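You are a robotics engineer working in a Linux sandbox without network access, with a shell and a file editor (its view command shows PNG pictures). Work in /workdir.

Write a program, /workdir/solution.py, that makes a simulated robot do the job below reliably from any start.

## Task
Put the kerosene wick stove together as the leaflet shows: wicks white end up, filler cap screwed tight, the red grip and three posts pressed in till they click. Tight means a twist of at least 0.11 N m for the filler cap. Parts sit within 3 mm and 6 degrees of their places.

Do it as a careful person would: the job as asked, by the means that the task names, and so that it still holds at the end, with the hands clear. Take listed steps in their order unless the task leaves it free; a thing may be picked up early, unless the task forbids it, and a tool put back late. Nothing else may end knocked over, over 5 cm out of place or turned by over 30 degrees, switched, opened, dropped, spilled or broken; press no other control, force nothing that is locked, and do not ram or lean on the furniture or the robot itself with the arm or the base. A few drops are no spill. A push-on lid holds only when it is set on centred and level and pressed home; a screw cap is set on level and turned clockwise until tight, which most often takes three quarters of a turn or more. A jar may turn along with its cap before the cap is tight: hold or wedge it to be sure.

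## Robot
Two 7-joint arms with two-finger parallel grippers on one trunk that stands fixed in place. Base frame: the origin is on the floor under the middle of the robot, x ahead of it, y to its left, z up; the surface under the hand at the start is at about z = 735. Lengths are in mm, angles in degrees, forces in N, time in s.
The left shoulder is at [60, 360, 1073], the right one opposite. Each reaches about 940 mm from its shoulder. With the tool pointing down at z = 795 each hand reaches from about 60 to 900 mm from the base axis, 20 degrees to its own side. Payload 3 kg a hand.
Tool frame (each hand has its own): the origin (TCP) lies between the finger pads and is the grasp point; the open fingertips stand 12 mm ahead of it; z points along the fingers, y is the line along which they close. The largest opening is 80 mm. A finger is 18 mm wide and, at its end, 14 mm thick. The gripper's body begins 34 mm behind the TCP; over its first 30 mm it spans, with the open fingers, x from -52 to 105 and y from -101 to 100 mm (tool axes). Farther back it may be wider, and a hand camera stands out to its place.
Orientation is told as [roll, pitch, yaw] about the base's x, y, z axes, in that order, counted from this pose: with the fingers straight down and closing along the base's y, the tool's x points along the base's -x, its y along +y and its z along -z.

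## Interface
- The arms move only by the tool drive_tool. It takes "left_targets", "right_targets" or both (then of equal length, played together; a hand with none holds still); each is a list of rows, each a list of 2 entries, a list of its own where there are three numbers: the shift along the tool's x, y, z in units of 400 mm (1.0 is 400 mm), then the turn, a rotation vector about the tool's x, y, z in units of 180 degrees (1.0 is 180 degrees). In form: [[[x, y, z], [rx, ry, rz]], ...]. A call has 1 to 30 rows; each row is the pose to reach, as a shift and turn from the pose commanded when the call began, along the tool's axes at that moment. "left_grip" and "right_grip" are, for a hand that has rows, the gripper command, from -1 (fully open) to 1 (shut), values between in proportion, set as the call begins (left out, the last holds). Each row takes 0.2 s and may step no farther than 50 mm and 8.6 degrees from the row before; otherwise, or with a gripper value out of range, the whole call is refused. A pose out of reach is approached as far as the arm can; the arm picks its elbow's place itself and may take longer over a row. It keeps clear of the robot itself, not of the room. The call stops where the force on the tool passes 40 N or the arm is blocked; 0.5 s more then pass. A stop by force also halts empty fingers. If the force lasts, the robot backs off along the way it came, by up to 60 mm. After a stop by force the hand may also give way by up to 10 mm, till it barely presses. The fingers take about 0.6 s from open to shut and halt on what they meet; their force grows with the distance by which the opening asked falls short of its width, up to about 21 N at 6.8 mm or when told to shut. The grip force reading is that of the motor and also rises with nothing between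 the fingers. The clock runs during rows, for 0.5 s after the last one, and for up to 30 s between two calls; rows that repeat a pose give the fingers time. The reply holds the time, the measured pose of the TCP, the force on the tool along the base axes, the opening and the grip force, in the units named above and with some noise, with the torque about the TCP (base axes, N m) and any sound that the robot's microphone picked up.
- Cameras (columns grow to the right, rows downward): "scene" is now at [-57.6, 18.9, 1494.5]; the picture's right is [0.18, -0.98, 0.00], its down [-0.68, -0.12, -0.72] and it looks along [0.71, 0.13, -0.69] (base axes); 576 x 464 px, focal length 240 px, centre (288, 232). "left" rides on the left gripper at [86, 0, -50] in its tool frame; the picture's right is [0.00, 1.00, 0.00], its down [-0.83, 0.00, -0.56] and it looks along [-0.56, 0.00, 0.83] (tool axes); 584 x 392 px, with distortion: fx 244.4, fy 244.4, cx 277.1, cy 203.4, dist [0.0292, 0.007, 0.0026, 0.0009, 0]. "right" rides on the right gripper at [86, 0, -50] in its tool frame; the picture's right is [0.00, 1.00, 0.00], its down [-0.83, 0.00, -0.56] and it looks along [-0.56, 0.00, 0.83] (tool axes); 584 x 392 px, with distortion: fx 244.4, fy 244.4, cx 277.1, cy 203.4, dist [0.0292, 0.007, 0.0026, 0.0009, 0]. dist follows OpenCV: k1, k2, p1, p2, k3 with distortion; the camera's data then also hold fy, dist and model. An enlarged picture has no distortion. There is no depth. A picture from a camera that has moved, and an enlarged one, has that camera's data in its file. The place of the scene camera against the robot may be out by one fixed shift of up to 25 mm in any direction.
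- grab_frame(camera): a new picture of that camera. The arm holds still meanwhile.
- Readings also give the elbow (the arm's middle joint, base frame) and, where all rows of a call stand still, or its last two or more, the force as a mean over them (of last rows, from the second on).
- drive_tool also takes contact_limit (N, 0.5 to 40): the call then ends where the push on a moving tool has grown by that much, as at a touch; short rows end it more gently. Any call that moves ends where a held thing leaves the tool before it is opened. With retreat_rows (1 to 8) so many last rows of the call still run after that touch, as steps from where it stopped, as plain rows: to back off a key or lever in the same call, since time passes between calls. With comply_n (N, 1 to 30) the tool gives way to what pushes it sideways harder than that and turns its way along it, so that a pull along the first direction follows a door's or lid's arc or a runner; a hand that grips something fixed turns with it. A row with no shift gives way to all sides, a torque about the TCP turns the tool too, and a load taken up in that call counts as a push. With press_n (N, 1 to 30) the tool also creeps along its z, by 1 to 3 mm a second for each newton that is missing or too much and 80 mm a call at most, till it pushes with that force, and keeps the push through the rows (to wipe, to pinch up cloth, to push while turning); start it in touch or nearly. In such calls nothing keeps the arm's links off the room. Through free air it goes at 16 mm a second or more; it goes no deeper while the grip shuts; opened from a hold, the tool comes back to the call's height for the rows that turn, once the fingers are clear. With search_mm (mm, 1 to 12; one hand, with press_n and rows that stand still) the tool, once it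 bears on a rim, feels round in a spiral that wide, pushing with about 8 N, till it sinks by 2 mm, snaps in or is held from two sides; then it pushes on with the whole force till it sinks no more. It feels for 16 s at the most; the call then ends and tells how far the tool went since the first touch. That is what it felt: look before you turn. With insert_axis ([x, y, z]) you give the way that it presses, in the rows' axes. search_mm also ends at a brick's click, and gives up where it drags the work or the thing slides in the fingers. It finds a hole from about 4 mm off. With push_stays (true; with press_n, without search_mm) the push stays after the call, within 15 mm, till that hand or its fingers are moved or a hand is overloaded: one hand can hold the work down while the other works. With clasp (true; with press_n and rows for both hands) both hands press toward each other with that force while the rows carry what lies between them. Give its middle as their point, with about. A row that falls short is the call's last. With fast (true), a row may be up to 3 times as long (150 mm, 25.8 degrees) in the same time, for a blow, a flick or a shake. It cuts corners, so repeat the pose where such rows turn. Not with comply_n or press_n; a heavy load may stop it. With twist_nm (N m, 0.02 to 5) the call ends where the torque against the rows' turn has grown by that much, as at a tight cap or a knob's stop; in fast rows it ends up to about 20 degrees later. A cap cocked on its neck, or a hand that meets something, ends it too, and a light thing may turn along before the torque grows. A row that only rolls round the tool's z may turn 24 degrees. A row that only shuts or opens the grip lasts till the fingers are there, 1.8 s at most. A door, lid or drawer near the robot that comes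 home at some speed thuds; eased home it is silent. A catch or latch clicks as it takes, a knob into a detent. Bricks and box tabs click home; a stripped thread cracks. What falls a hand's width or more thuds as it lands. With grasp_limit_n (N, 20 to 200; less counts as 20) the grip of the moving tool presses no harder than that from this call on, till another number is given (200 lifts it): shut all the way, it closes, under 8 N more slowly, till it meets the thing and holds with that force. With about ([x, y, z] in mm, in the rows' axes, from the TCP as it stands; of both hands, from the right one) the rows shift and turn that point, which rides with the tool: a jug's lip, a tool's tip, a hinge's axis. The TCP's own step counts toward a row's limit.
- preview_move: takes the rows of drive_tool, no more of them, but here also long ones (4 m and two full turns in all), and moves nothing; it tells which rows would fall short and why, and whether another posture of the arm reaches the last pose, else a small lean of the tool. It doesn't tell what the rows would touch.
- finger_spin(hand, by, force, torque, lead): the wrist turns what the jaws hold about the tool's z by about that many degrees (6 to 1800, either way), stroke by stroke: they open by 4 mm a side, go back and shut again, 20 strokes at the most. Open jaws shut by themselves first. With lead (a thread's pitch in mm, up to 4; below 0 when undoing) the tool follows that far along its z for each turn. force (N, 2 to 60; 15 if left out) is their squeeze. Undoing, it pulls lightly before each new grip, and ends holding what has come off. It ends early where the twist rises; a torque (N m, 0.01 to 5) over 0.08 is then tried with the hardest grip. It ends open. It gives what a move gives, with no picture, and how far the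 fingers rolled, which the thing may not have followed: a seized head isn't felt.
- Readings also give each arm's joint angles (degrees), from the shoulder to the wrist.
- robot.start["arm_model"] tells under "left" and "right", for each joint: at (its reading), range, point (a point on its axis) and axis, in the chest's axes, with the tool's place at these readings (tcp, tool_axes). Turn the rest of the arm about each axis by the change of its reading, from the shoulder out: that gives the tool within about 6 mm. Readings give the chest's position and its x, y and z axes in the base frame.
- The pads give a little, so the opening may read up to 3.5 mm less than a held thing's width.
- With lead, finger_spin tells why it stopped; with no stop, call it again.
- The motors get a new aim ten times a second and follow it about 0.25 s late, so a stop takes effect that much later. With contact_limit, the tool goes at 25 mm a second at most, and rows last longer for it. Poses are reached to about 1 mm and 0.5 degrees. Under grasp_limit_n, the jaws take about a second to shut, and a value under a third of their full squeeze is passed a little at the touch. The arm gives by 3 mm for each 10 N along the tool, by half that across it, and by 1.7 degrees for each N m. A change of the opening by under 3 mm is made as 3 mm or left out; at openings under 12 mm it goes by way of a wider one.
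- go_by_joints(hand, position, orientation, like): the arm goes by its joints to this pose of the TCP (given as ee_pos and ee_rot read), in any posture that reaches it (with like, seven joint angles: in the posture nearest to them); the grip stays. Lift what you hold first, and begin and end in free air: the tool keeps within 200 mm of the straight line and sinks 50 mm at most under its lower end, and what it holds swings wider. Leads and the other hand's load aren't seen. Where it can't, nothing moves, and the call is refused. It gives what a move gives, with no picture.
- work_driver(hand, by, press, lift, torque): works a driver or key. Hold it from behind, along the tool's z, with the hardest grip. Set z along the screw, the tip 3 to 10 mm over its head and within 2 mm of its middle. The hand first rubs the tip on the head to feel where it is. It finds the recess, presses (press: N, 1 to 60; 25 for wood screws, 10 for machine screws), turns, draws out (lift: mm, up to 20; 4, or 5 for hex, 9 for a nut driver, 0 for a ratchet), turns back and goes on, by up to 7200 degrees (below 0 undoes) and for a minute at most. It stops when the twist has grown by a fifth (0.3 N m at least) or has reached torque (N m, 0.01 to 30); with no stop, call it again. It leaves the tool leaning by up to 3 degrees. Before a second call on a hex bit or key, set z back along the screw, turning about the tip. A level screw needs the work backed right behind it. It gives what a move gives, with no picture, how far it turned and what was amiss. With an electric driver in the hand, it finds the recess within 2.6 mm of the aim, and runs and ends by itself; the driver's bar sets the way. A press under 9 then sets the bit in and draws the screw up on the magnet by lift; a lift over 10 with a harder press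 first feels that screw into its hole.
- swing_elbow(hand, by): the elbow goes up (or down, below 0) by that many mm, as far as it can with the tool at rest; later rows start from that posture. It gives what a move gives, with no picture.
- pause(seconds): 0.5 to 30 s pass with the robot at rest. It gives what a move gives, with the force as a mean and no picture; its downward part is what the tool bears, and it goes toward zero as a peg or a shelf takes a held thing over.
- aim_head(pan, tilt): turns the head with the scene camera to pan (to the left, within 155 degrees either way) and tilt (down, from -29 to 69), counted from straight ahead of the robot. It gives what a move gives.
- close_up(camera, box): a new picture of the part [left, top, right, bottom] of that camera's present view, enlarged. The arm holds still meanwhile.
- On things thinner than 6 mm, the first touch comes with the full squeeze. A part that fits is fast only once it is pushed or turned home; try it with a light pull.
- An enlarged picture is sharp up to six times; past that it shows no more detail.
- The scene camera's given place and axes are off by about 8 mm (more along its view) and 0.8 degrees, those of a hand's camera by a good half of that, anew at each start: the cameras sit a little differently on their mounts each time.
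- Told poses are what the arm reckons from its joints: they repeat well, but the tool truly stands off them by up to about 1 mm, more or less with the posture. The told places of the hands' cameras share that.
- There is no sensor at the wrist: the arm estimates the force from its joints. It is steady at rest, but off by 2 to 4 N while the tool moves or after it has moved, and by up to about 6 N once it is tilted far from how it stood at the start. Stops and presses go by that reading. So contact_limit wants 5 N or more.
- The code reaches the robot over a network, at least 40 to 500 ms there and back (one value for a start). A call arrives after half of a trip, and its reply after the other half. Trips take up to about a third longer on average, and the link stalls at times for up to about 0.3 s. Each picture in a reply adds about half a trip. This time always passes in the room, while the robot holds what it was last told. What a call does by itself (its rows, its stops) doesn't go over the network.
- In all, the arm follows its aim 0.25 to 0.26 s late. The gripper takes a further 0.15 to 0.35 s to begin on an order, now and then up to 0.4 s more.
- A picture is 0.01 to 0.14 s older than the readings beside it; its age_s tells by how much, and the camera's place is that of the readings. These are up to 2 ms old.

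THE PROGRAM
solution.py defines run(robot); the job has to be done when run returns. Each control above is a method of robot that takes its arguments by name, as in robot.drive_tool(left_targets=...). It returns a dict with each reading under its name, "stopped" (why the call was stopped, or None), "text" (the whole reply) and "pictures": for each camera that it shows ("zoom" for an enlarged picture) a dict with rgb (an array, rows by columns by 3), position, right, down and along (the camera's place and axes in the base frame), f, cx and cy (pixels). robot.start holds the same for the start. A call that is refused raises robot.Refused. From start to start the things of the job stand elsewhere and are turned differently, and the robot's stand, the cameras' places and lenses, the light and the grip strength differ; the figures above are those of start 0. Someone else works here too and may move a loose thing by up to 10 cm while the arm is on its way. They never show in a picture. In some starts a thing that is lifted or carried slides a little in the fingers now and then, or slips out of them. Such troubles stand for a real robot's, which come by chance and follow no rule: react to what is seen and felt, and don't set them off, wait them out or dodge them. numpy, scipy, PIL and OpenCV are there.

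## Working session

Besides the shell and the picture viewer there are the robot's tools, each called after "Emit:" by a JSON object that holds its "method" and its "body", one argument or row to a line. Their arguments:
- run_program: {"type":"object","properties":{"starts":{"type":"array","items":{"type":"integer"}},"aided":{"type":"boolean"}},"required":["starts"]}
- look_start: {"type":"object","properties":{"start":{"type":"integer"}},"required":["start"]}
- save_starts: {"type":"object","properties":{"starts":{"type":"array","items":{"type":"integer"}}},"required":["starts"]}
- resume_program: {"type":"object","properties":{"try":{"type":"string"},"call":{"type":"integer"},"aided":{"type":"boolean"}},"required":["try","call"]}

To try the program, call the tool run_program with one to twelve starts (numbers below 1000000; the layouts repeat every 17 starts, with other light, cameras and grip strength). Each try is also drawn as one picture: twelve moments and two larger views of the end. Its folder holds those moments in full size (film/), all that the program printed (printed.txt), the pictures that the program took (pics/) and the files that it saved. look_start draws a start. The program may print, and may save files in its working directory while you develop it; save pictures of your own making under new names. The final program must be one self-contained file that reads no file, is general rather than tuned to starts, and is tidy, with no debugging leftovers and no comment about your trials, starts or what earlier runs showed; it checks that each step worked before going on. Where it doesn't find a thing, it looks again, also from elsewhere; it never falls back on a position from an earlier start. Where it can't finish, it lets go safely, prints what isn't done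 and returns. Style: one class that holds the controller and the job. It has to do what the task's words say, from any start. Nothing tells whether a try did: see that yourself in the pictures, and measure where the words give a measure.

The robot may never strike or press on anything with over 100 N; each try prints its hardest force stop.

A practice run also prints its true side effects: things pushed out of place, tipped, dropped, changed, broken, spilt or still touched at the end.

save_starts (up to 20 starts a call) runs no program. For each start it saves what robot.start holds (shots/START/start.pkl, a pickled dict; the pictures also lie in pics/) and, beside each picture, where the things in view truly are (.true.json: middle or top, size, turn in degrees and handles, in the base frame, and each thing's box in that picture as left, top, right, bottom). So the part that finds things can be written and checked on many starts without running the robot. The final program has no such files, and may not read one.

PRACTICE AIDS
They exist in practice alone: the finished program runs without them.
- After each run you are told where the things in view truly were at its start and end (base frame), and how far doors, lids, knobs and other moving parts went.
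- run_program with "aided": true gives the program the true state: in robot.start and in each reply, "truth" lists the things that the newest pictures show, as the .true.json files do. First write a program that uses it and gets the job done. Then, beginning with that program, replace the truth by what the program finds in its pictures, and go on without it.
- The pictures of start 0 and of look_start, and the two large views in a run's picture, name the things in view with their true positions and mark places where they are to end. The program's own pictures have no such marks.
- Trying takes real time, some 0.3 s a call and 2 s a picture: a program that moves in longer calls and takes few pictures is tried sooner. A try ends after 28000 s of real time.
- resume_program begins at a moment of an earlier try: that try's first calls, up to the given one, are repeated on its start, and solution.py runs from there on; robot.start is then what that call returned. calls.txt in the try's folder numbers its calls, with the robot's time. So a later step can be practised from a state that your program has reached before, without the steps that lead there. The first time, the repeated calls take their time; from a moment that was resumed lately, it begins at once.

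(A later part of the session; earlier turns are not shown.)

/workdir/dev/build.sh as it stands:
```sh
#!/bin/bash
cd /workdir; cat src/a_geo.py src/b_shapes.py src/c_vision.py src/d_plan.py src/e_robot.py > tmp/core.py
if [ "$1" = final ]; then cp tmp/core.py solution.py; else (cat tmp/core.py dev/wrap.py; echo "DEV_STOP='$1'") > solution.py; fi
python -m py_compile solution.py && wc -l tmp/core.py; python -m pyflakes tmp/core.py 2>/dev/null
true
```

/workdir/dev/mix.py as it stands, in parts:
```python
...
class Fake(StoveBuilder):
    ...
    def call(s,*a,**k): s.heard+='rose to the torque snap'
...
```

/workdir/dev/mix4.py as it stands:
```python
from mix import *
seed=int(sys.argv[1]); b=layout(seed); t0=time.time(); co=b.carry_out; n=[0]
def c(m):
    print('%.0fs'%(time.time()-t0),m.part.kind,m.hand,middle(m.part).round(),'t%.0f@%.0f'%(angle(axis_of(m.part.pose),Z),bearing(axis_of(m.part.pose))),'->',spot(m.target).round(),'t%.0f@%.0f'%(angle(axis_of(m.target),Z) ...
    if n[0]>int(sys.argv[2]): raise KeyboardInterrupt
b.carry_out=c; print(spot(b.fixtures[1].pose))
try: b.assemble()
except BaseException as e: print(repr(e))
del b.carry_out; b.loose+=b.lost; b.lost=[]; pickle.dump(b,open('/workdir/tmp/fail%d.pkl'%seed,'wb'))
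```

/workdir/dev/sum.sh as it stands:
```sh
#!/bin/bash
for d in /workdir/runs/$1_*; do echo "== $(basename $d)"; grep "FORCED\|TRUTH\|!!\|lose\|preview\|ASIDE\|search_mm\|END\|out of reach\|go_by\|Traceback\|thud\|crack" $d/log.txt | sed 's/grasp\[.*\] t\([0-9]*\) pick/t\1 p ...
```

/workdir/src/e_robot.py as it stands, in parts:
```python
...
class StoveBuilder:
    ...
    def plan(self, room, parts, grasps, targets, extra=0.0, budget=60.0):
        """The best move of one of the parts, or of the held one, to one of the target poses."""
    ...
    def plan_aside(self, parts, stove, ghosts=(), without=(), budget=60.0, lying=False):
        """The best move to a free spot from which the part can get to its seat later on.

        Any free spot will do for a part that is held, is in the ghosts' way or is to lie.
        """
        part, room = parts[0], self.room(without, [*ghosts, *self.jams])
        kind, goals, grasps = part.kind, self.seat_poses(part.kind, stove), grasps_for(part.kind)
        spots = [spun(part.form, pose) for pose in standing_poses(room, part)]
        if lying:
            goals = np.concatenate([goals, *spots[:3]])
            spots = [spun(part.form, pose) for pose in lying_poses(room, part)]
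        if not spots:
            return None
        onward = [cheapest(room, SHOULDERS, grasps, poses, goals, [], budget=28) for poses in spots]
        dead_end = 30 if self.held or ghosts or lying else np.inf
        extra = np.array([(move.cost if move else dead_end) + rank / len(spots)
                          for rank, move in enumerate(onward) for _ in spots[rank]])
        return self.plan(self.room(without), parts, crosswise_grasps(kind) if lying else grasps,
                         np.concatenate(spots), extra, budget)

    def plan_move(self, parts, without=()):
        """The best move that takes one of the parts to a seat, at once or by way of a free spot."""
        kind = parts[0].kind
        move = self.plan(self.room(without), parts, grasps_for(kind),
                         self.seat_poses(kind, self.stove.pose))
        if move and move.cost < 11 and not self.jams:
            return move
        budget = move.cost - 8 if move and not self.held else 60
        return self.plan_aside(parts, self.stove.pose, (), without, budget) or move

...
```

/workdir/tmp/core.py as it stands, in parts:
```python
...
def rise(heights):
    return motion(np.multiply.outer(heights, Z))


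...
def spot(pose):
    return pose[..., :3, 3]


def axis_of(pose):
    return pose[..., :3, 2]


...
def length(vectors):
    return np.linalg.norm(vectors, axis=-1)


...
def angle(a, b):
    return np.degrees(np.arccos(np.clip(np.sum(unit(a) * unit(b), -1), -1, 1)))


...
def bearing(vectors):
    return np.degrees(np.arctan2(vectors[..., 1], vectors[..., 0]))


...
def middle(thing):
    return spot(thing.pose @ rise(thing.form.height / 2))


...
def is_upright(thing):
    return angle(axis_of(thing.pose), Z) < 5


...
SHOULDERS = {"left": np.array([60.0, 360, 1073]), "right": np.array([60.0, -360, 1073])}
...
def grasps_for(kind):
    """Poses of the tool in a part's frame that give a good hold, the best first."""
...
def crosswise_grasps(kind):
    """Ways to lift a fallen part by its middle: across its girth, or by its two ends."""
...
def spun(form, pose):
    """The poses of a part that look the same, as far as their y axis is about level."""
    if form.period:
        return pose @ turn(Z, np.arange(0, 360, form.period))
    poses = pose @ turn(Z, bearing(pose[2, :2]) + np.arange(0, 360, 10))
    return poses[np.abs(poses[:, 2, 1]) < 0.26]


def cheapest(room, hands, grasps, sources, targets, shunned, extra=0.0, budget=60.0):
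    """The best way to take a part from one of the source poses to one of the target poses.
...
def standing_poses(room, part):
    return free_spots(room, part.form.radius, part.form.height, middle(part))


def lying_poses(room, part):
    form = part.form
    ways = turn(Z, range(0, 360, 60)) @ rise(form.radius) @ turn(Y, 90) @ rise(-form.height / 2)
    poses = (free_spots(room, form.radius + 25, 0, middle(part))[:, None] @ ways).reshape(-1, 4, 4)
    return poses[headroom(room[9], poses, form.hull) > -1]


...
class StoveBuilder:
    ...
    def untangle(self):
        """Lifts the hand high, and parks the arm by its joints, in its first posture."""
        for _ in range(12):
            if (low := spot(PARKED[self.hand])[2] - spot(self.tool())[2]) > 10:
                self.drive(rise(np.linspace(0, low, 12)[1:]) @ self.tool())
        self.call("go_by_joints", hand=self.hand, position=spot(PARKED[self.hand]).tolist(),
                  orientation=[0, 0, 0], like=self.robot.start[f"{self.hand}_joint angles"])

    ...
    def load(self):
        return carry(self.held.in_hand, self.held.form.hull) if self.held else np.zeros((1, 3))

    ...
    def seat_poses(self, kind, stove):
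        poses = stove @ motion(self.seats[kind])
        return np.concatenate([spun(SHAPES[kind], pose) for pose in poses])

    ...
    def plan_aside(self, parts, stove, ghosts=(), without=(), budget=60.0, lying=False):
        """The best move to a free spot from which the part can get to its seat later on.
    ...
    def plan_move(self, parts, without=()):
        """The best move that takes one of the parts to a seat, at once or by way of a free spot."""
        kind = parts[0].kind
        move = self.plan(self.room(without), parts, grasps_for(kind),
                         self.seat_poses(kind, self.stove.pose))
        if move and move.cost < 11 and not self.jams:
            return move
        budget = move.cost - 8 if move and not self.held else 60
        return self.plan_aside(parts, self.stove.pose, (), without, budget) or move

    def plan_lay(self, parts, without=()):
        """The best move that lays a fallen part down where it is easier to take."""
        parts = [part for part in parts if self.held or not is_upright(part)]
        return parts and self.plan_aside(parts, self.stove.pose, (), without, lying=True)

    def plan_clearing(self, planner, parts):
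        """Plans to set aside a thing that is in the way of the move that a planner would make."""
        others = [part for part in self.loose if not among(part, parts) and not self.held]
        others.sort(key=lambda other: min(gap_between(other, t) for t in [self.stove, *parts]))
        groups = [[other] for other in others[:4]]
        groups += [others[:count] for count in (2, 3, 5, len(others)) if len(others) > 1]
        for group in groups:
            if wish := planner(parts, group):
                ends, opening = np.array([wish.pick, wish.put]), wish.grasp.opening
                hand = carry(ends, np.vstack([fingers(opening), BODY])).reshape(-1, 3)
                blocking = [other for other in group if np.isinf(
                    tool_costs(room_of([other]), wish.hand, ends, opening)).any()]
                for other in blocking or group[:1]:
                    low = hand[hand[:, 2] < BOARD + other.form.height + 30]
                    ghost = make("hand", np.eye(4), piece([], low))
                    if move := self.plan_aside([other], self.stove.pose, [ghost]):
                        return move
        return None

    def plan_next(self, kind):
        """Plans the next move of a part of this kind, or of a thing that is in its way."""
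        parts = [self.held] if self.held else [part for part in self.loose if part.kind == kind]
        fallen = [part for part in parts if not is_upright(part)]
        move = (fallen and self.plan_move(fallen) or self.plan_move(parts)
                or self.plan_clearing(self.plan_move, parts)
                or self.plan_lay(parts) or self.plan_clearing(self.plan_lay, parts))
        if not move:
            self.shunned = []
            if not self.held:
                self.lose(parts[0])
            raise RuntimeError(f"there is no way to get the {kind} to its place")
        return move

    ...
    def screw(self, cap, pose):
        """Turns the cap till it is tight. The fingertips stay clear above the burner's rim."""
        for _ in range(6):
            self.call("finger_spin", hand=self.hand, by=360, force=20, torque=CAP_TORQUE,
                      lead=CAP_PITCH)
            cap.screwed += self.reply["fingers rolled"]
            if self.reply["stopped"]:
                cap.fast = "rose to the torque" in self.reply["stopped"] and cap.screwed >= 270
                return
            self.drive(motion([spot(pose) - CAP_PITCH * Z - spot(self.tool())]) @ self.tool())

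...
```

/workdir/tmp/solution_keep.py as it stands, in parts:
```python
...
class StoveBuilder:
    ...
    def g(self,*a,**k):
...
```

Emit:
{"method": "run_program", "body": {
  "starts": [7,14,35,38,42,58]
}}

```text
start 7: the program ran to its end; ended at 920 s after 410 calls; force stops 0; side effects: none; picture: runs/034_start7/film.png
truly, at the start (base frame, mm): wick tube middle [599.0, 27.0, 741.0], turned -95.0 degrees; wick tube middle [739.0, -33.0, 770.0], turned 98.0 degrees; wick tube middle [744.0, 0.0, 770.0], turned -116.0 degrees; wick tube middle [599.0, -89.0, 741.0], turned 91.0 degrees; wick tube middle [712.0, -198.0, 770.0], turned 81.0 degrees; wick tube middle [618.0, -213.0, 758.0], turned -58.0 degrees; narrow pierced sleeve middle [807.0, 380.0, 789.0], turned -90.0 degrees; wide pierced sleeve middle [839.0, -219.0, 792.0], turned 117.0 degrees; burner drum middle [842.0, -25.0, 801.0], turned -90.0 degrees; flame spreader middle [701.0, 396.0, 760.0], turned 67.0 degrees; pan support middle [784.0, 556.0, 757.0], turned -99.0 degrees; filler cap middle [664.0, 218.0, 756.0], turned -134.0 degrees; wick raiser grip middle [657.0, 272.0, 757.0], turned -99.0 degrees; stove post middle [727.0, -75.0, 814.0], turned -90.0 degrees; stove post middle [727.0, -120.0, 814.0], turned -90.0 degrees; stove post middle [727.0, -165.0, 814.0], turned -90.0 degrees
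truly, at the end (base frame, mm): wick tube middle [702.0, 150.0, 820.0], turned 12.0 degrees; wick tube middle [775.0, 150.0, 820.0], turned 81.0 degrees; wick tube middle [756.0, 181.0, 820.0], turned -102.0 degrees; wick tube middle [720.0, 180.0, 820.0], turned 147.0 degrees; narrow pierced sleeve middle [739.0, 150.0, 839.0], turned -111.0 degrees; wide pierced sleeve middle [739.0, 150.0, 842.0], turned 136.0 degrees; burner drum middle [739.0, 149.0, 851.0], turned -92.0 degrees; flame spreader middle [739.0, 151.0, 886.0], turned 44.0 degrees; pan support middle [739.0, 150.0, 929.0], turned -90.0 degrees; filler cap middle [652.0, 150.0, 807.0], turned -133.0 degrees; wick raiser grip middle [781.0, 74.0, 811.0], turned -45.0 degrees; stove post middle [823.0, 149.0, 864.0], turned -77.0 degrees; stove post middle [697.0, 223.0, 864.0], turned -108.0 degrees; stove post middle [696.0, 77.0, 864.0], turned -69.0 degrees
The stove is put together.

start 14: the program ran to its end; ended at 1120 s after 427 calls; force stops 0; side effects: none; picture: runs/034_start14/film.png
truly, at the start (base frame, mm): wick tube middle [752.0, -71.0, 770.0], turned 177.0 degrees; wick tube middle [689.0, 16.0, 770.0], turned 149.0 degrees; wick tube middle [691.0, -86.0, 770.0], turned 132.0 degrees; wick tube middle [694.0, -121.0, 770.0], turned -113.0 degrees; wick tube middle [756.0, -155.0, 770.0], turned -112.0 degrees; wick tube middle [761.0, -306.0, 758.0], turned -16.0 degrees; narrow pierced sleeve middle [807.0, 330.0, 789.0], turned -90.0 degrees; wide pierced sleeve middle [866.0, -291.0, 792.0], turned -100.0 degrees; burner drum middle [876.0, -117.0, 801.0], turned -173.0 degrees; flame spreader middle [660.0, 197.0, 760.0], turned -93.0 degrees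; pan support middle [774.0, 504.0, 757.0], turned 95.0 degrees; filler cap middle [735.0, 314.0, 756.0], turned 3.0 degrees; wick raiser grip middle [632.0, 136.0, 757.0], turned -170.0 degrees; stove post middle [727.0, -125.0, 814.0], turned -90.0 degrees; stove post middle [727.0, -170.0, 814.0], turned -90.0 degrees; stove post middle [727.0, -215.0, 814.0], turned -90.0 degrees
truly, at the end (base frame, mm): wick tube middle [757.0, 180.0, 820.0], turned -166.0 degrees; wick tube middle [704.0, 148.0, 820.0], turned 161.0 degrees; wick tube middle [759.0, 118.0, 820.0], turned 146.0 degrees; wick tube middle [722.0, 179.0, 820.0], turned -68.0 degrees; wick tube middle [777.0, 150.0, 820.0], turned -95.0 degrees; wick tube middle [723.0, 117.0, 820.0], turned -19.0 degrees; narrow pierced sleeve middle [740.0, 149.0, 839.0], turned -107.0 degrees; wide pierced sleeve middle [741.0, 149.0, 842.0], turned -93.0 degrees; burner drum middle [741.0, 149.0, 851.0], turned -148.0 degrees; flame spreader middle [740.0, 148.0, 886.0], turned -90.0 degrees; pan support middle [740.0, 149.0, 929.0], turned 31.0 degrees; filler cap middle [653.0, 147.0, 807.0], turned -21.0 degrees; wick raiser grip middle [785.0, 74.0, 811.0], turned -164.0 degrees; stove post middle [697.0, 221.0, 864.0], turned -63.0 degrees; stove post middle [699.0, 75.0, 864.0], turned -68.0 degrees; stove post middle [824.0, 150.0, 864.0], turned -54.0 degrees
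The stove is put together.

start 35: the program ran to its end; ended at 981 s after 419 calls; force stops 0; side effects: none; picture: runs/034_start35/film.png
truly, at the start (base frame, mm): wick tube middle [711.0, -22.0, 770.0], turned 138.0 degrees; wick tube middle [614.0, -98.0, 758.0], turned -117.0 degrees; wick tube middle [689.0, -125.0, 770.0], turned -132.0 degrees; wick tube middle [632.0, 30.0, 770.0], turned -165.0 degrees; wick tube middle [765.0, -187.0, 770.0], turned -59.0 degrees; wick tube middle [699.0, -202.0, 770.0], turned 98.0 degrees; narrow pierced sleeve middle [807.0, 330.0, 789.0], turned -90.0 degrees; wide pierced sleeve middle [862.0, -253.0, 792.0], turned 151.0 degrees; burner drum middle [842.0, -75.0, 801.0], turned -90.0 degrees; flame spreader middle [677.0, 290.0, 760.0], turned -90.0 degrees; pan support middle [812.0, 513.0, 757.0], turned 94.0 degrees; filler cap middle [677.0, 180.0, 756.0], turned -90.0 degrees; wick raiser grip middle [688.0, 67.0, 757.0], turned -117.0 degrees; stove post middle [727.0, -125.0, 814.0], turned -90.0 degrees; stove post middle [727.0, -170.0, 814.0], turned -90.0 degrees; stove post middle [727.0, -215.0, 814.0], turned -90.0 degrees
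truly, at the end (base frame, mm): wick tube middle [721.0, 158.0, 820.0], turned 154.0 degrees; wick tube middle [757.0, 160.0, 820.0], turned -93.0 degrees; wick tube middle [761.0, 98.0, 820.0], turned -116.0 degrees; wick tube middle [725.0, 96.0, 820.0], turned -156.0 degrees; wick tube middle [777.0, 131.0, 820.0], turned -27.0 degrees; wick tube middle [706.0, 126.0, 820.0], turned 115.0 degrees; narrow pierced sleeve middle [742.0, 128.0, 839.0], turned -109.0 degrees; wide pierced sleeve middle [741.0, 128.0, 842.0], turned -165.0 degrees; burner drum middle [742.0, 128.0, 851.0], turned -94.0 degrees; flame spreader middle [742.0, 129.0, 886.0], turned -98.0 degrees; pan support middle [742.0, 128.0, 929.0], turned 33.0 degrees; filler cap middle [654.0, 124.0, 807.0], turned -98.0 degrees; wick raiser grip middle [789.0, 55.0, 811.0], turned -69.0 degrees; stove post middle [825.0, 132.0, 864.0], turned -45.0 degrees; stove post middle [696.0, 199.0, 864.0], turned -114.0 degrees; stove post middle [703.0, 53.0, 864.0], turned -70.0 degrees
The stove is put together.

start 38: the program ran to its end; ended at 839 s after 417 calls; force stops 0; side effects: none; picture: runs/034_start38/film.png
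truly, at the start (base frame, mm): wick tube middle [631.0, -40.0, 770.0], turned -17.0 degrees; wick tube middle [695.0, -25.0, 770.0], turned -159.0 degrees; wick tube middle [660.0, -129.0, 770.0], turned -16.0 degrees; wick tube middle [621.0, -128.0, 758.0], turned 118.0 degrees; wick tube middle [691.0, 54.0, 770.0], turned 167.0 degrees; wick tube middle [620.0, -299.0, 758.0], turned 28.0 degrees; narrow pierced sleeve middle [799.0, 319.0, 789.0], turned 16.0 degrees; wide pierced sleeve middle [909.0, -252.0, 792.0], turned 32.0 degrees; burner drum middle [842.0, -75.0, 801.0], turned -90.0 degrees; flame spreader middle [677.0, 290.0, 760.0], turned -90.0 degrees; pan support middle [786.0, 519.0, 757.0], turned -92.0 degrees; filler cap middle [672.0, 154.0, 756.0], turned -123.0 degrees; wick raiser grip middle [657.0, 39.0, 757.0], turned 11.0 degrees; stove post middle [727.0, -125.0, 814.0], turned -90.0 degrees; stove post middle [727.0, -170.0, 814.0], turned -90.0 degrees; stove post middle [727.0, -215.0, 814.0], turned -90.0 degrees
truly, at the end (base frame, mm): wick tube middle [706.0, 136.0, 820.0], turned 0.0 degrees; wick tube middle [723.0, 105.0, 820.0], turned -152.0 degrees; wick tube middle [760.0, 104.0, 820.0], turned 0.0 degrees; wick tube middle [723.0, 166.0, 820.0], turned 145.0 degrees; wick tube middle [760.0, 167.0, 820.0], turned 173.0 degrees; narrow pierced sleeve middle [742.0, 135.0, 839.0], turned -1.0 degrees; wide pierced sleeve middle [742.0, 136.0, 842.0], turned 66.0 degrees; burner drum middle [742.0, 137.0, 851.0], turned -86.0 degrees; flame spreader middle [742.0, 136.0, 886.0], turned -100.0 degrees; pan support middle [742.0, 135.0, 929.0], turned -90.0 degrees; filler cap middle [655.0, 135.0, 807.0], turned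 -115.0 degrees; wick raiser grip middle [786.0, 60.0, 811.0], turned -55.0 degrees; stove post middle [700.0, 208.0, 864.0], turned 52.0 degrees; stove post middle [826.0, 136.0, 864.0], turned -52.0 degrees; stove post middle [700.0, 62.0, 864.0], turned -72.0 degrees
The stove is put together.

start 42: the program ran to its end; ended at 1002 s after 416 calls; force stops 0; side effects: none; picture: runs/034_start42/film.png
truly, at the start (base frame, mm): wick tube middle [730.0, -133.0, 770.0], turned -177.0 degrees; wick tube middle [735.0, -88.0, 770.0], turned -114.0 degrees; wick tube middle [742.0, -29.0, 770.0], turned 166.0 degrees; wick tube middle [665.0, -39.0, 758.0], turned -51.0 degrees; wick tube middle [678.0, -150.0, 770.0], turned -163.0 degrees; wick tube middle [729.0, -274.0, 770.0], turned 176.0 degrees; narrow pierced sleeve middle [857.0, 330.0, 789.0], turned -90.0 degrees; wide pierced sleeve middle [918.0, -286.0, 792.0], turned 156.0 degrees; burner drum middle [929.0, -131.0, 801.0], turned 0.0 degrees; flame spreader middle [718.0, 285.0, 760.0], turned -76.0 degrees; pan support middle [854.0, 480.0, 757.0], turned -96.0 degrees; filler cap middle [727.0, 180.0, 756.0], turned -90.0 degrees; wick raiser grip middle [699.0, 130.0, 757.0], turned -163.0 degrees; stove post middle [777.0, -125.0, 814.0], turned -90.0 degrees; stove post middle [777.0, -170.0, 814.0], turned -90.0 degrees; stove post middle [777.0, -215.0, 814.0], turned -90.0 degrees
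truly, at the end (base frame, mm): wick tube middle [772.0, 179.0, 820.0], turned -120.0 degrees; wick tube middle [807.0, 117.0, 820.0], turned -95.0 degrees; wick tube middle [771.0, 117.0, 820.0], turned 177.0 degrees; wick tube middle [753.0, 148.0, 820.0], turned -29.0 degrees; wick tube middle [808.0, 179.0, 820.0], turned -136.0 degrees; narrow pierced sleeve middle [789.0, 149.0, 839.0], turned -106.0 degrees; wide pierced sleeve middle [790.0, 148.0, 842.0], turned -179.0 degrees; burner drum middle [790.0, 149.0, 851.0], turned 13.0 degrees; flame spreader middle [789.0, 149.0, 886.0], turned -82.0 degrees; pan support middle [791.0, 149.0, 929.0], turned -91.0 degrees; filler cap middle [703.0, 149.0, 807.0], turned -93.0 degrees; wick raiser grip middle [832.0, 72.0, 811.0], turned -159.0 degrees; stove post middle [749.0, 221.0, 864.0], turned -109.0 degrees; stove post middle [874.0, 147.0, 864.0], turned 130.0 degrees; stove post middle [747.0, 76.0, 864.0], turned -66.0 degrees
The stove is put together.

start 58: the program ran to its end; ended at 925 s after 393 calls; force stops 0; side effects: none; picture: runs/034_start58/film.png
truly, at the start (base frame, mm): wick tube middle [599.0, 27.0, 741.0], turned -95.0 degrees; wick tube middle [739.0, -33.0, 770.0], turned 98.0 degrees; wick tube middle [744.0, 0.0, 770.0], turned -116.0 degrees; wick tube middle [599.0, -89.0, 741.0], turned 91.0 degrees; wick tube middle [712.0, -198.0, 770.0], turned 81.0 degrees; wick tube middle [618.0, -213.0, 758.0], turned -58.0 degrees; narrow pierced sleeve middle [807.0, 380.0, 789.0], turned -90.0 degrees; wide pierced sleeve middle [839.0, -219.0, 792.0], turned 117.0 degrees; burner drum middle [842.0, -25.0, 801.0], turned -90.0 degrees; flame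 spreader middle [701.0, 396.0, 760.0], turned 67.0 degrees; pan support middle [784.0, 556.0, 757.0], turned -99.0 degrees; filler cap middle [664.0, 218.0, 756.0], turned -134.0 degrees; wick raiser grip middle [657.0, 272.0, 757.0], turned -99.0 degrees; stove post middle [727.0, -75.0, 814.0], turned -90.0 degrees; stove post middle [727.0, -120.0, 814.0], turned -90.0 degrees; stove post middle [727.0, -165.0, 814.0], turned -90.0 degrees
truly, at the end (base frame, mm): wick tube middle [704.0, 153.0, 820.0], turned 9.0 degrees; wick tube middle [776.0, 153.0, 820.0], turned 93.0 degrees; wick tube middle [757.0, 184.0, 820.0], turned -104.0 degrees; wick tube middle [723.0, 184.0, 820.0], turned 152.0 degrees; narrow pierced sleeve middle [741.0, 153.0, 839.0], turned -105.0 degrees; wide pierced sleeve middle [741.0, 152.0, 842.0], turned 103.0 degrees; burner drum middle [741.0, 152.0, 851.0], turned -84.0 degrees; flame spreader middle [741.0, 153.0, 886.0], turned 50.0 degrees; pan support middle [741.0, 153.0, 929.0], turned -90.0 degrees; filler cap middle [653.0, 152.0, 807.0], turned -122.0 degrees; wick raiser grip middle [784.0, 78.0, 811.0], turned -100.0 degrees; stove post middle [824.0, 153.0, 864.0], turned -69.0 degrees; stove post middle [698.0, 225.0, 864.0], turned -103.0 degrees; stove post middle [699.0, 80.0, 864.0], turned -67.0 degrees
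The stove is put together.
```

```bash
cd /workdir; dev/sum.sh 034 200 12; grep -h finger_spin runs/034_*/log.txt | cut -c10-150; cat tmp/m204.txt
```

```text
== 034_start14
 156 45 checked #67 left spreader cost1.8 t0 pick[660 197 773|t0@160 r50 s542] put[680 375 773|t0@10 r54 s540] ASIDE
 178 53 checked #79 left red grip cost7.0 t0 pick[632 136 765|t0@93 r-81 s536] put[665 280 765|t0@-130 r-77 s532] ASIDE
 618 118 checked #218 right post cost4.4 t0 pick[727 -170 856|t0@80 r19 s606] put[660 -270 856|t0@70 r16 s519] ASIDE
 658 133 checked #231 left post cost3.7 t20 pick[727 -125 856|t20@-31 r50 s674] put[675 295 856|t20@0 r52 s468] ASIDE
 701 138 checked #245 right wick cost9.8 t0 pick[756 -155 785|t0@140 r-51 s643] put[650 45 785|t0@30 r-49 s633] ASIDE
 1004 160 checked #374 right post cost2.4 t10 pick[727 -215 856|t10@25 r-31 s562] put[745 -30 856|t10@40 r-30 s639] ASIDE
 1119 166 END [] real 2844 mem 347
== 034_start35
 134 48 checked #67 left filler cap cost2.3 t0 pick[677 180 763|t0@-148 r-87 s564] put[670 365 763|t0@-130 r-85 s532] ASIDE
 156 54 checked #80 left red grip cost6.8 t0 pick[688 67 765|t0@110 r-50 s613] put[650 230 765|t0@-110 r-53 s526] ASIDE
 235 57 {'press_n': 8, 'search_mm': 4} [787. 54.6 821.8] F[4.8 3.6 7.4] op23.0 the left tool went since the first touch: [-0.2, -0.9, -1.0]
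 540 133 checked #222 right post cost0.7 t0 pick[726 -170 856|t0@97 r36 s605] put[645 40 856|t0@120 r41 s621] ASIDE
 624 157 checked #236 left drum cost9.4 t30 pick[779 -90 847|t30@-76 r-4 s697] put[630 368 847|t30@-60 r-26 s444] ASIDE
 659 164 checked #251 right wick cost8.2 t5 pick[764 -187 775|t5@177 r-62 s660] put[705 -70 775|t5@-110 r-0 s638] ASIDE
 981 182 END [] real 2558 mem 336
== 034_start38
 145 53 checked #76 left filler cap cost2.4 t0 pick[672 153 763|t0@97 r21 s567] put[670 365 763|t0@-20 r25 s532] ASIDE
 164 58 checked #89 left wick cost2.7 t0 pick[691 54 775|t0@113 r53 s620] put[670 430 775|t0@10 r48 s534] ASIDE
 689 96 {'press_n': 8, 'search_mm': 4} [826.4 136.3 906.1] F[-0.5 -0.6 -0.1] op13.1 the left tool went since the first touch: [2.6, -4.5, -17.3] | stopped in row 8 (left hand): it sank and bears again
 691 96 lose post [823.9 139.2 797.0|t0@177]
 691 96 !! refit ("the post isn't where it was expected")
 839 115 END [] real 2150 mem 336
== 034_start42
 136 43 checked #66 left filler cap cost2.2 t0 pick[726 180 763|t0@74 r4 s611] put[715 360 763|t0@-40 r5 s576] ASIDE
 157 52 checked #78 left red grip cost10.2 t0 pick[698 131 765|t0@133 r-3 s599] put[775 345 765|t0@-50 r-4 s635] ASIDE
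 516 78 checked #209 right wick cost7.2 t10 pick[729 -274 779|t10@8 r-44 s561] put[700 45 779|t10@30 r-47 s643] ASIDE
 828 122 checked #340 right post cost6.0 t10 pick[777 -169 856|t10@63 r5 s631] put[700 45 856|t10@80 r5 s647] ASIDE
 897 124 {'press_n': 8, 'search_mm': 4} [870. 148.6 922.7] F[-3.8 -0.4 7.2] op13.0 the left tool went since the first touch: [0.5, -0.3, -0.9]
 897 124 !! put ("the post doesn't go down")
 897 128 checked #365 left post cost5.7 t25 pick- put[750 330 855|t25@-110 r-69 s636] ASIDE
 1002 132 END [] real 2403 mem 336
== 034_start58
 154 62 checked #76 left filler cap cost2.3 t0 pick[663 218 763|t0@141 r-81 s542] put[665 330 763|t0@-130 r-82 s528] ASIDE
 467 81 lose wick [701.7 152.6 797.0|t0@-28]
 467 81 !! refit ("the wick isn't where it was expected")
 574 96 checked #221 left drum cost8.1 t25 pick[827 37 843|t25@12 r84 s682] put[858 365 843|t25@30 r78 s645] ASIDE
 925 125 END [] real 2155 mem 347
== 034_start7
 152 67 checked #76 left filler cap cost2.3 t0 pick[664 218 763|t0@-1 r67 s542] put[665 330 763|t0@20 r68 s528] ASIDE
 204 70 lose red grip [656.6 272.3 747.0|t0@-131]
 204 70 !! refit ("the red grip isn't where it was expected")
 589 105 checked #232 left drum cost8.1 t25 pick[819 35 843|t25@20 r93 s683] put[858 365 843|t25@30 r78 s645] ASIDE
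 920 126 END [] real 2293 mem 336
9    call #142 finger_spin {'by': 360} [652.5 148.3 824.4] F[0.5 2.3 0.2] op42.9 fingers rolled: 360.0 | strokes: 4
9    call #144 finger_spin {'by': 360} [651.9 147.8 822.9] F[0.7 1.  0.8] op42.9 fingers rolled: 360.0 | strokes: 4
9    call #146 finger_spin {'by': 360} [651.3 148.  822.6] F[0.6 2.  1.1] op42.2 fingers rolled: 360.0 | strokes: 4
9    call #148 finger_spin {'by': 360} [652.9 148.  823.4] F[0.2 2.4 1.4] op42.2 fingers rolled: 2.0 | strokes: 2 | stopped: the twist at the
1    call #146 finger_spin {'by': 360} [654.1 122.1 823.9] F[0.3 1.7 0.5] op42.7 fingers rolled: 360.0 | strokes: 4
1    call #148 finger_spin {'by': 360} [654.  122.4 821.9] F[ 0.3  1.9 -0.4] op42.7 fingers rolled: 360.0 | strokes: 4
1    call #150 finger_spin {'by': 360} [654.1 123.5 822.1] F[ 0.7 -0.6  0.4] op43.0 fingers rolled: 360.0 | strokes: 4
1    call #152 finger_spin {'by': 360} [654.1 123.6 823.3] F[0.1 0.6 1.5] op42.1 fingers rolled: 2.0 | strokes: 2 | stopped: the twist at the
5    call #157 finger_spin {'by': 360} [653.2 138.7 824.6] F[-0.7 -0.1 -1.3] op43.1 fingers rolled: 360.0 | strokes: 3
5    call #159 finger_spin {'by': 360} [653.  138.1 822.5] F[-0.3  0.4 -1.7] op42.6 fingers rolled: 360.0 | strokes: 3
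5    call #161 finger_spin {'by': 360} [652.  138.3 821.9] F[ 0.5 -0.5 -3.1] op42.2 fingers rolled: 313.0 | strokes: 4 | stopped: the twist a
9    call #140 finger_spin {'by': 360} [702.6 149.2 824.5] F[-1.6  0.9  0.5] op43.5 fingers rolled: 360.0 | strokes: 3
9    call #142 finger_spin {'by': 360} [702.8 148.8 821.6] F[-1.3  0.4  0.6] op44.1 fingers rolled: 360.0 | strokes: 3
9    call #144 finger_spin {'by': 360} [702.1 149.4 822.2] F[-0.6  0.6  0.2] op43.5 fingers rolled: 313.0 | strokes: 4 | stopped: the twist a
9    call #138 finger_spin {'by': 360} [653.4 151.5 824.8] F[-1.2 -1.   0.4] op43.5 fingers rolled: 360.0 | strokes: 4
9    call #140 finger_spin {'by': 360} [653.3 151.6 822.3] F[-0.4 -1.6  0.3] op43.8 fingers rolled: 360.0 | strokes: 4
9    call #142 finger_spin {'by': 360} [652.4 151.5 822.5] F[-1.5 -0.3  0.6] op43.5 fingers rolled: 360.0 | strokes: 4
9    call #144 finger_spin {'by': 360} [653.5 152.2 823.7] F[-1.1 -2.1  0.5] op42.3 fingers rolled: 12.0 | strokes: 2 | stopped: the twist at
6    call #153 finger_spin {'by': 360} [652.1 151.1 823.2] F[ 1.6 -0.9  0.4] op43.0 fingers rolled: 360.0 | strokes: 4
6    call #155 finger_spin {'by': 360} [652.4 151.2 822.6] F[ 2.7 -0.4  0.5] op43.8 fingers rolled: 360.0 | strokes: 4
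6    call #157 finger_spin {'by': 360} [652.2 150.3 820. ] F[2.2 0.  0.3] op43.8 fingers rolled: 323.0 | strokes: 5 | stopped: the twist at t
[797.  90. 747.]
5s filler cap left [698. 141. 755.] t0@96 -> [650.  -5. 747.] t0@0 cost 4
14s red grip right [604. 197. 747.] t90@179 -> [782.  23. 801.] t0@0 cost 24
14s filler cap left [650.  -5. 755.] t0@0 -> [652.  98. 803.] t0@0 cost 3
22s wick left [702. -83. 770.] t0@-42 -> [757.  67. 797.] t0@0 cost 3
29s wick right [ 720. -111.  770.] t0@137 -> [721.  67. 797.] t0@0 cost 4
36s wick right [ 780. -306.  770.] t0@149 -> [703.  98. 797.] t0@0 cost 6
46s wick right [ 688. -177.  770.] t0@92 -> [721. 129. 797.] t0@0 cost 8
54s wick left [ 758. -108.  770.] t0@171 -> [757. 129. 797.] t0@0 cost 9
120s wick right [589.   0. 741.] t90@-2 -> [741. -85. 753.] t90@120 cost 31
181s wick right [730. -65. 753.] t90@120 -> [ 777. -305.  753.] t90@0 cost 32
256s wick right [ 800. -305.  753.] t90@0 -> [741. -85. 753.] t90@120 cost 32
329s wick right [730. -65. 753.] t90@120 -> [ 777. -305.  753.] t90@0 cost 32
491s wick right [ 800. -305.  753.] t90@0 -> [741. -85. 753.] t90@120 cost 32
548s wick right [730. -65. 753.] t90@120 -> [ 777. -305.  753.] t90@0 cost 32
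628s wick right [ 800. -305.  753.] t90@0 -> [741. -85. 753.] t90@120 cost 32
687s wick right [730. -65. 753.] t90@120 -> [ 777. -305.  753.] t90@0 cost 32
748s wick right [ 800. -305.  753.] t90@0 -> [741. -85. 753.] t90@120 cost 32
811s wick right [730. -65. 753.] t90@120 -> [ 777. -305.  753.] t90@0 cost 32
881s wick right [ 800. -305.  753.] t90@0 -> [741. -85. 753.] t90@120 cost 32
930s wick right [730. -65. 753.] t90@120 -> [ 777. -305.  753.] t90@0 cost 32
982s wick right [ 800. -305.  753.] t90@0 -> [741. -85. 753.] t90@120 cost 32
1030s wick right [730. -65. 753.] t90@120 -> [ 777. -305.  753.] t90@0 cost 32
1084s wick right [ 800. -305.  753.] t90@0 -> [741. -85. 753.] t90@120 cost 32
1135s wick right [730. -65. 753.] t90@120 -> [ 777. -305.  753.] t90@0 cost 32
1196s wick right [ 800. -305.  753.] t90@0 -> [741. -85. 753.] t90@120 cost 32
1249s wick right [730. -65. 753.] t90@120 -> [ 777. -305.  753.] t90@0 cost 32
1328s wick right [ 800. -305.  753.] t90@0 -> [741. -85. 753.] t90@120 cost 32
1410s wick right [730. -65. 753.] t90@120 -> [ 777. -305.  753.] t90@0 cost 32
```

```bash
cd /workdir && python - <<'EOF'
import sys; sys.path.insert(0,'dev'); from ed import *
sub(E,'''        for _ in range(6):
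            self.call("finger_spin", hand=self.hand, by=360,''','''        for _ in range(12):
            self.call("finger_spin", hand=self.hand, by=180,''')
EOF
pkill -f mix4.py; cd dev; OMP_NUM_THREADS=1 timeout 300 python mix4.py 204 7 > /dev/null; cat > q2.py <<'EOF'
from mix import *
b=pickle.load(open('/workdir/tmp/fail%s.pkl'%sys.argv[1],'rb'))
print(spot(b.stove.pose),b.seats['wick'],[(p.kind,middle(p).round().tolist()) for p in b.loose])
w=[p for p in b.loose if p.kind=='wick'][0]
room=b.room(); seats=b.seat_poses('wick',b.stove.pose)
m=cheapest(room,SHOULDERS,grasps_for('wick'),None,seats,[]); print(m and (m.hand,m.cost,spot(m.grasp.pose),angle(axis_of(m.grasp.pose),-Z),bearing(axis_of(m.put))))
for pose in standing_poses(room,w):
    m=cheapest(room,SHOULDERS,grasps_for('wick'),spun(w.form,pose),seats,[]); m2=cheapest(room,SHOULDERS,[g for g in grasps_for('wick') if angle(axis_of(g.pose),-Z)>35],None,spun(w.form,pose),[])
    print(spot(pose),m and round(m.cost),m2 and (round(m2.cost),m2.hand))
print([(spot(p).round().tolist(),round(bearing(axis_of(p)))) for p in lying_poses(room,w)])
EOF
OMP_NUM_THREADS=1 timeout 250 python q2.py 204
```

```text
[739.  98. 747.] [array([36.,  0., 50.]), array([18.  , 31.18, 50.  ])] [('post', [727.0, -175.0, 814.0]), ('post', [727.0, -265.0, 814.0]), ('post', [727.0, -220.0, 814.0]), ('drum', [869.0, -112.0, 801.0]), ('wide sleeve', [914.0, -310.0, 792.0]), ('pan support', [686.0, 431.0, 758.0]), ('narrow sleeve', [791.0, 270.0, 789.0]), ('spreader', [675.0, 271.0, 760.0]), ('wick', [757.0, 129.0, 820.0]), ('wick', [589.0, 0.0, 741.0])]
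('left', np.float64(1.4191182729832315), array([ 0.,  0., 35.]), np.float64(0.0), np.float64(0.0))
[720. -55. 747.] 6 (7, 'left')
[ 720. -105.  747.] 5 (5, 'right')
[760. -80. 747.] 11 None
[650.  -5. 747.] 2 (4, 'left')
[ 790. -195.  747.] None None
[655. 210. 747.] 2 (6, 'left')
[ 765. -125.  747.] 17 (6, 'right')
[ 795. -240.  747.] 22 None
[735. 240. 747.] 6 (12, 'left')
[735. 310. 747.] 4 (5, 'left')
[([707.0, -65.0, 753.0], 0), ([719.0, -85.0, 753.0], 60), ([741.0, -85.0, 753.0], 120), ([753.0, -65.0, 753.0], 180), ([741.0, -45.0, 753.0], -120), ([719.0, -45.0, 753.0], -60), ([732.0, -105.0, 753.0], 0), ([744.0, -125.0, 753.0], 60), ([766.0, -125.0, 753.0], 120), ([778.0, -105.0, 753.0], 180), ([766.0, -85.0, 753.0], -120), ([744.0, -85.0, 753.0], -60), ([777.0, -215.0, 753.0], 0), ([789.0, -235.0, 753.0], 60), ([811.0, -235.0, 753.0], 120), ([823.0, -215.0, 753.0], 180), ([811.0, -195.0, 753.0], -120), ([789.0, -195.0, 753.0], -60), ([782.0, -260.0, 753.0], 0), ([794.0, -280.0, 753.0], 60), ([816.0, -280.0, 753.0], 120), ([828.0, -260.0, 753.0], 180), ([816.0, -240.0, 753.0], -120), ([794.0, -240.0, 753.0], -60), ([777.0, -305.0, 753.0], 0), ([789.0, -325.0, 753.0], 60), ([811.0, -325.0, 753.0], 120), ([823.0, -305.0, 753.0], 180), ([811.0, -285.0, 753.0], -120), ([789.0, -285.0, 753.0], -60), ([752.0, -50.0, 753.0], 0), ([764.0, -70.0, 753.0], 60), ([786.0, -70.0, 753.0], 120), ([798.0, -50.0, 753.0], 180), ([786.0, -30.0, 753.0], -120), ([764.0, -30.0, 753.0], -60), ([787.0, 350.0, 753.0], 0), ([799.0, 330.0, 753.0], 60), ([821.0, 330.0, 753.0], 120), ([833.0, 350.0, 753.0], 180), ([821.0, 370.0, 753.0], -120), ([799.0, 370.0, 753.0], -60), ([807.0, 395.0, 753.0], 0), ([819.0, 375.0, 753.0], 60), ([841.0, 375.0, 753.0], 120), ([853.0, 395.0, 753.0], 180), ([841.0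, 415.0, 753.0], -120), ([819.0, 415.0, 753.0], -60), ([832.0, 215.0, 753.0], 0), ([844.0, 195.0, 753.0], 60), ([866.0, 195.0, 753.0], 120), ([878.0, 215.0, 753.0], 180), ([866.0, 235.0, 753.0], -120), ([844.0, 235.0, 753.0], -60), ([802.0, 455.0, 753.0], 0), ([814.0, 435.0, 753.0], 60), ([836.0, 435.0, 753.0], 120), ([848.0, 455.0, 753.0], 180), ([836.0, 475.0, 753.0], -120), ([814.0, 475.0, 753.0], -60)]
```

```bash
cd /workdir && python - <<'EOF'
import sys; sys.path.insert(0,'dev'); from ed import *
cut(E,'''        kind, goals, grasps = part.kind''','''    def plan_move''','''        seats, grasps = self.seat_poses(part.kind, stove), grasps_for(part.kind)
        stands = standing_poses(room, part)
        targets, extra = [], []
        for pose in lying_poses(room, part) if lying else stands:
            further = stands[length(spot(stands) - spot(pose)) > 100][:3 * lying]
            goals = np.concatenate([seats, *(spun(part.form, stand) for stand in further)])
            poses = spun(part.form, pose)
            onward = cheapest(room, SHOULDERS, grasps, poses, goals, [], budget=28)
            if onward or self.held or ghosts or lying:
                targets += [*poses]
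                extra += [onward.cost if onward else 30] * len(poses)
        if not targets:
            return None
        return self.plan(self.room(without), parts, crosswise_grasps(part.kind) if lying else grasps,
                         np.array(targets), extra + np.linspace(0, 1, len(extra)), budget)

''')
EOF
awk 'length>100' src/*.py; sed -n '/def plan_aside/,/def plan_move/p' src/e_robot.py; dev/build.sh "" && cd dev && (OMP_NUM_THREADS=1 timeout 560 python mix4.py 204 24 > ../tmp/m51.txt 2>&1 &  OMP_NUM_THREADS=1 timeout 560 python mix.py 205 212 > ../tmp/m200.txt 2>&1; wait; tail -n +9 ../tmp/m51.txt; cat ../tmp/m200.txt)
```

```text
        return self.plan(self.room(without), parts, crosswise_grasps(part.kind) if lying else grasps,
    def plan_aside(self, parts, stove, ghosts=(), without=(), budget=60.0, lying=False):
        """The best move to a free spot from which the part can get to its seat later on.

        Any free spot will do for a part that is held, is in the ghosts' way or is to lie.
        """
        part, room = parts[0], self.room(without, [*ghosts, *self.jams])
        seats, grasps = self.seat_poses(part.kind, stove), grasps_for(part.kind)
        stands = standing_poses(room, part)
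        targets, extra = [], []
        for pose in lying_poses(room, part) if lying else stands:
            further = stands[length(spot(stands) - spot(pose)) > 100][:3 * lying]
            goals = np.concatenate([seats, *(spun(part.form, stand) for stand in further)])
            poses = spun(part.form, pose)
            onward = cheapest(room, SHOULDERS, grasps, poses, goals, [], budget=28)
            if onward or self.held or ghosts or lying:
                targets += [*poses]
                extra += [onward.cost if onward else 30] * len(poses)
        if not targets:
            return None
        return self.plan(self.room(without), parts, crosswise_grasps(part.kind) if lying else grasps,
                         np.array(targets), extra + np.linspace(0, 1, len(extra)), budget)

    def plan_move(self, parts, without=()):
1709 tmp/core.py
31s wick left [ 758. -108.  770.] t0@171 -> [757. 129. 797.] t0@0 cost 9
91s wick right [589.   0. 741.] t90@-2 -> [741. -85. 753.] t90@120 cost 31
156s wick right [730. -65. 753.] t90@120 -> [ 777. -305.  753.] t90@0 cost 32
276s wick right [ 800. -305.  753.] t90@0 -> [741. -85. 753.] t90@120 cost 32
374s wick right [730. -65. 753.] t90@120 -> [ 777. -305.  753.] t90@0 cost 32
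495s wick right [ 800. -305.  753.] t90@0 -> [741. -85. 753.] t90@120 cost 32
205 [847. 140.] ok 22 worst22 52s spL~ fiL~ reL~ wiR~ wiR~22 wiR15 poR~
206 [847. 140.] ok 25 worst40 99s fiL~ reL~ wiR~40 wiR~ wiR~ poR~ wiR~17 wiR18 drR15 poR~ poR~
207 [747. 140.] ok 17 worst12 67s wiR~
208 [847.  90.] ok 20 worst27 101s fiL~ wiR27 wiR15 wiR~15 poR~ poR~
209 [747. 140.] ok 17 worst10 18s reL~
210 [797. 140.] ok 17 worst8 21s reL~
211 [747. 190.] ok 18 worst27 132s poL~ wiR27 drL~ wiL15
```

```bash
cd /workdir/dev && OMP_NUM_THREADS=1 timeout 300 python mix4.py 204 8 > /dev/null; cat > q3.py <<'EOF'
from mix import *
b=pickle.load(open('/workdir/tmp/fail%s.pkl'%sys.argv[1],'rb'))
w=[p for p in b.loose if p.kind=='wick'][0]; print(middle(w))
room=b.room(); seats=b.seat_poses('wick',b.stove.pose); G=grasps_for('wick'); stands=standing_poses(room,w)
for pose in lying_poses(room,w):
    further = stands[length(spot(stands) - spot(pose)) > 100][:3]
    goals=np.concatenate([seats,*(spun(w.form,s) for s in further)])
    m=cheapest(room,SHOULDERS,G,spun(w.form,pose),goals,[],budget=60)
    m2=cheapest(room,SHOULDERS,crosswise_grasps('wick'),spun(w.form,w.pose),spun(w.form,pose),[],budget=60)
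    if m: print(spot(pose@rise(23)).round(),round(bearing(axis_of(pose))),round(m.cost),m.hand,spot(m.target).round(),'lay',m2 and round(m2.cost))
EOF
OMP_NUM_THREADS=1 timeout 270 python q3.py 204
```

```text
[730.  -65.  752.8]
```

```bash
cd /workdir/dev && sed -i 's/> 100\]\[:3\]/> 100]/' q3.py && echo "print([(p.kind,middle(p).round().tolist()) for p in b.loose],spot(stands).round().tolist())" >> q3.py && time OMP_NUM_THREADS=1 timeout 570 python q3.py 204
```

```text
[730.  -65.  752.8]
[810. 350. 753.] 120 17 left [650.  -5. 747.] lay None
[830. 395. 753.] 120 18 left [650.  -5. 747.] lay None
[825. 455. 753.] -120 17 left [650.  -5. 747.] lay None
[('post', [727.0, -175.0, 814.0]), ('post', [727.0, -265.0, 814.0]), ('post', [727.0, -220.0, 814.0]), ('drum', [869.0, -112.0, 801.0]), ('wide sleeve', [914.0, -310.0, 792.0]), ('pan support', [686.0, 431.0, 758.0]), ('narrow sleeve', [791.0, 270.0, 789.0]), ('spreader', [675.0, 271.0, 760.0]), ('wick', [730.0, -65.0, 753.0])] [[710.0, -115.0, 747.0], [760.0, -120.0, 747.0], [790.0, -195.0, 747.0], [650.0, -5.0, 747.0], [795.0, -240.0, 747.0], [695.0, -25.0, 747.0], [775.0, -45.0, 747.0], [655.0, 210.0, 747.0], [790.0, -290.0, 747.0], [700.0, -70.0, 747.0]]
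real	0m51.421s
user	0m51.129s
sys	0m0.273s
```

```bash
cd /workdir && python - <<'EOF'
import sys; sys.path.insert(0,'dev'); from ed import *
cut(E,'''    def plan_aside(self''','''    def plan_move''','''    def plan_aside(self, parts, stove, ghosts=(), without=(), budget=60.0, lying=False, spare=True):
        """The best move to a free spot from which the part can get to its seat later on.

        A part that is to lie may go on by way of another spot. With spare, any free spot may do.
        """
        part, room = parts[0], self.room(without, [*ghosts, *self.jams])
        seats, grasps = self.seat_poses(part.kind, stove), grasps_for(part.kind)
        stands, targets, extra = standing_poses(room, part), [], []
        for pose in lying_poses(room, part) if lying else stands:
            further = stands[length(spot(stands) - spot(pose)) > 100] if lying else []
            goals = np.concatenate([seats, *(spun(part.form, stand) for stand in further)])
            poses = spun(part.form, pose)
            onward = cheapest(room, SHOULDERS, grasps, poses, goals, [], budget=28)
            if onward or spare or self.held:
                targets += [*poses]
                extra += [onward.cost if onward else 30] * len(poses)
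        if not targets:
            return None
        grasps = crosswise_grasps(part.kind) if lying else grasps
        extra = extra + np.linspace(0, 1, len(extra))
        return self.plan(self.room(without), parts, grasps, np.array(targets), extra, budget)

''')
sub(E,'''self.plan_aside(parts, self.stove.pose, (), without, budget) or move''','''self.plan_aside(parts, self.stove.pose, (), without, budget, spare=False) or move''')
cut(E,'''    def plan_lay(self''','''    def plan_clearing''','''    def plan_lay(self, parts, without=(), spare=False):
        """The best move that lays a fallen part down where it is easier to take."""
        parts = [part for part in parts if self.held or not is_upright(part)]
        return parts and self.plan_aside(parts, self.stove.pose, (), without, 60, True, spare)

''')
sub(E,'''                or self.plan_lay(parts) or self.plan_clearing(self.plan_lay, parts))''','''                or self.plan_lay(parts) or self.plan_clearing(self.plan_lay, parts)
                or self.plan_lay(parts, spare=True))''')
EOF
awk 'length>100' src/*.py; dev/build.sh "" && cd dev && (OMP_NUM_THREADS=1 nohup timeout 3000 python mix4.py 204 30 > ../tmp/m204.txt 2>&1 &  OMP_NUM_THREADS=1 timeout 560 python mix4.py 51 26 > ../tmp/m51.txt 2>&1;  tail -n +9 ../tmp/m51.txt; tail -n +9 ../tmp/m204.txt)
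```

```text
1710 tmp/core.py
62s wick left [ 778. -119.  770.] t0@116 -> [807. 169. 797.] t0@0 cost 11
162s wick right [ 635. -130.  741.] t90@-7 -> [721.  30. 753.] t90@-120 cost 20
174s wick left [710.  10. 753.] t90@-120 -> [695.  45. 747.] t0@0 cost 26
175s wick left [695.  45. 770.] t0@0 -> [825. 138. 797.] t0@0 cost 6
176s narrow sleeve left [879. 277. 789.] t0@-122 -> [789. 138. 797.] t0@0 cost 4
183s wide sleeve right [ 958. -312.  792.] t0@163 -> [789. 138. 797.] t0@0 cost 20
184s drum right [ 893. -110.  801.] t0@-175 -> [789. 138. 797.] t0@0 cost 9
184s spreader left [720. 308. 760.] t0@-120 -> [789. 138. 873.] t0@0 cost 2
186s post right [ 777. -265.  814.] t0@-87 -> [747.  65. 797.] t0@0 cost 3
198s post right [ 777. -175.  814.] t0@-29 -> [715.  10. 747.] t0@0 cost 1
198s post left [715.  10. 814.] t0@0 -> [747. 211. 797.] t0@0 cost 0
221s post right [ 777. -220.  814.] t0@-78 -> [715.  10. 747.] t0@0 cost 6
222s post left [715.  10. 814.] t0@0 -> [873. 138. 797.] t0@0 cost 5
223s pan support left [767. 421. 758.] t0@-91 -> [789. 138. 918.] t0@0 cost 1
54s wick left [ 758. -108.  770.] t0@171 -> [757. 129. 797.] t0@0 cost 9
146s wick left [589.   0. 741.] t90@-2 -> [841. 375. 753.] t90@120 cost 29
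151s wick left [830. 395. 753.] t90@120 -> [650.  -5. 747.] t0@0 cost 22
152s wick left [650.  -5. 770.] t0@0 -> [775.  98. 797.] t0@0 cost 4
152s narrow sleeve left [791. 270. 789.] t0@-118 -> [739.  98. 797.] t0@0 cost 0
153s wide sleeve right [ 914. -310.  792.] t0@137 -> [739.  98. 797.] t0@0 cost 9
154s drum right [ 869. -112.  801.] t0@-175 -> [739.  98. 797.] t0@0 cost 4
154s spreader left [675. 271. 760.] t0@11 -> [739.  98. 873.] t0@0 cost 1
155s post right [ 727. -265.  814.] t0@-87 -> [697.  25. 797.] t0@0 cost 0
157s post left [ 727. -175.  814.] t0@-29 -> [697. 171. 797.] t0@0 cost 7
174s post right [ 727. -220.  814.] t0@-78 -> [755. -80. 747.] t0@0 cost 4
174s post left [755. -80. 814.] t0@0 -> [823.  98. 797.] t0@0 cost 4
175s pan support left [686. 431. 758.] t0@34 -> [739.  98. 918.] t0@0 cost 1
```

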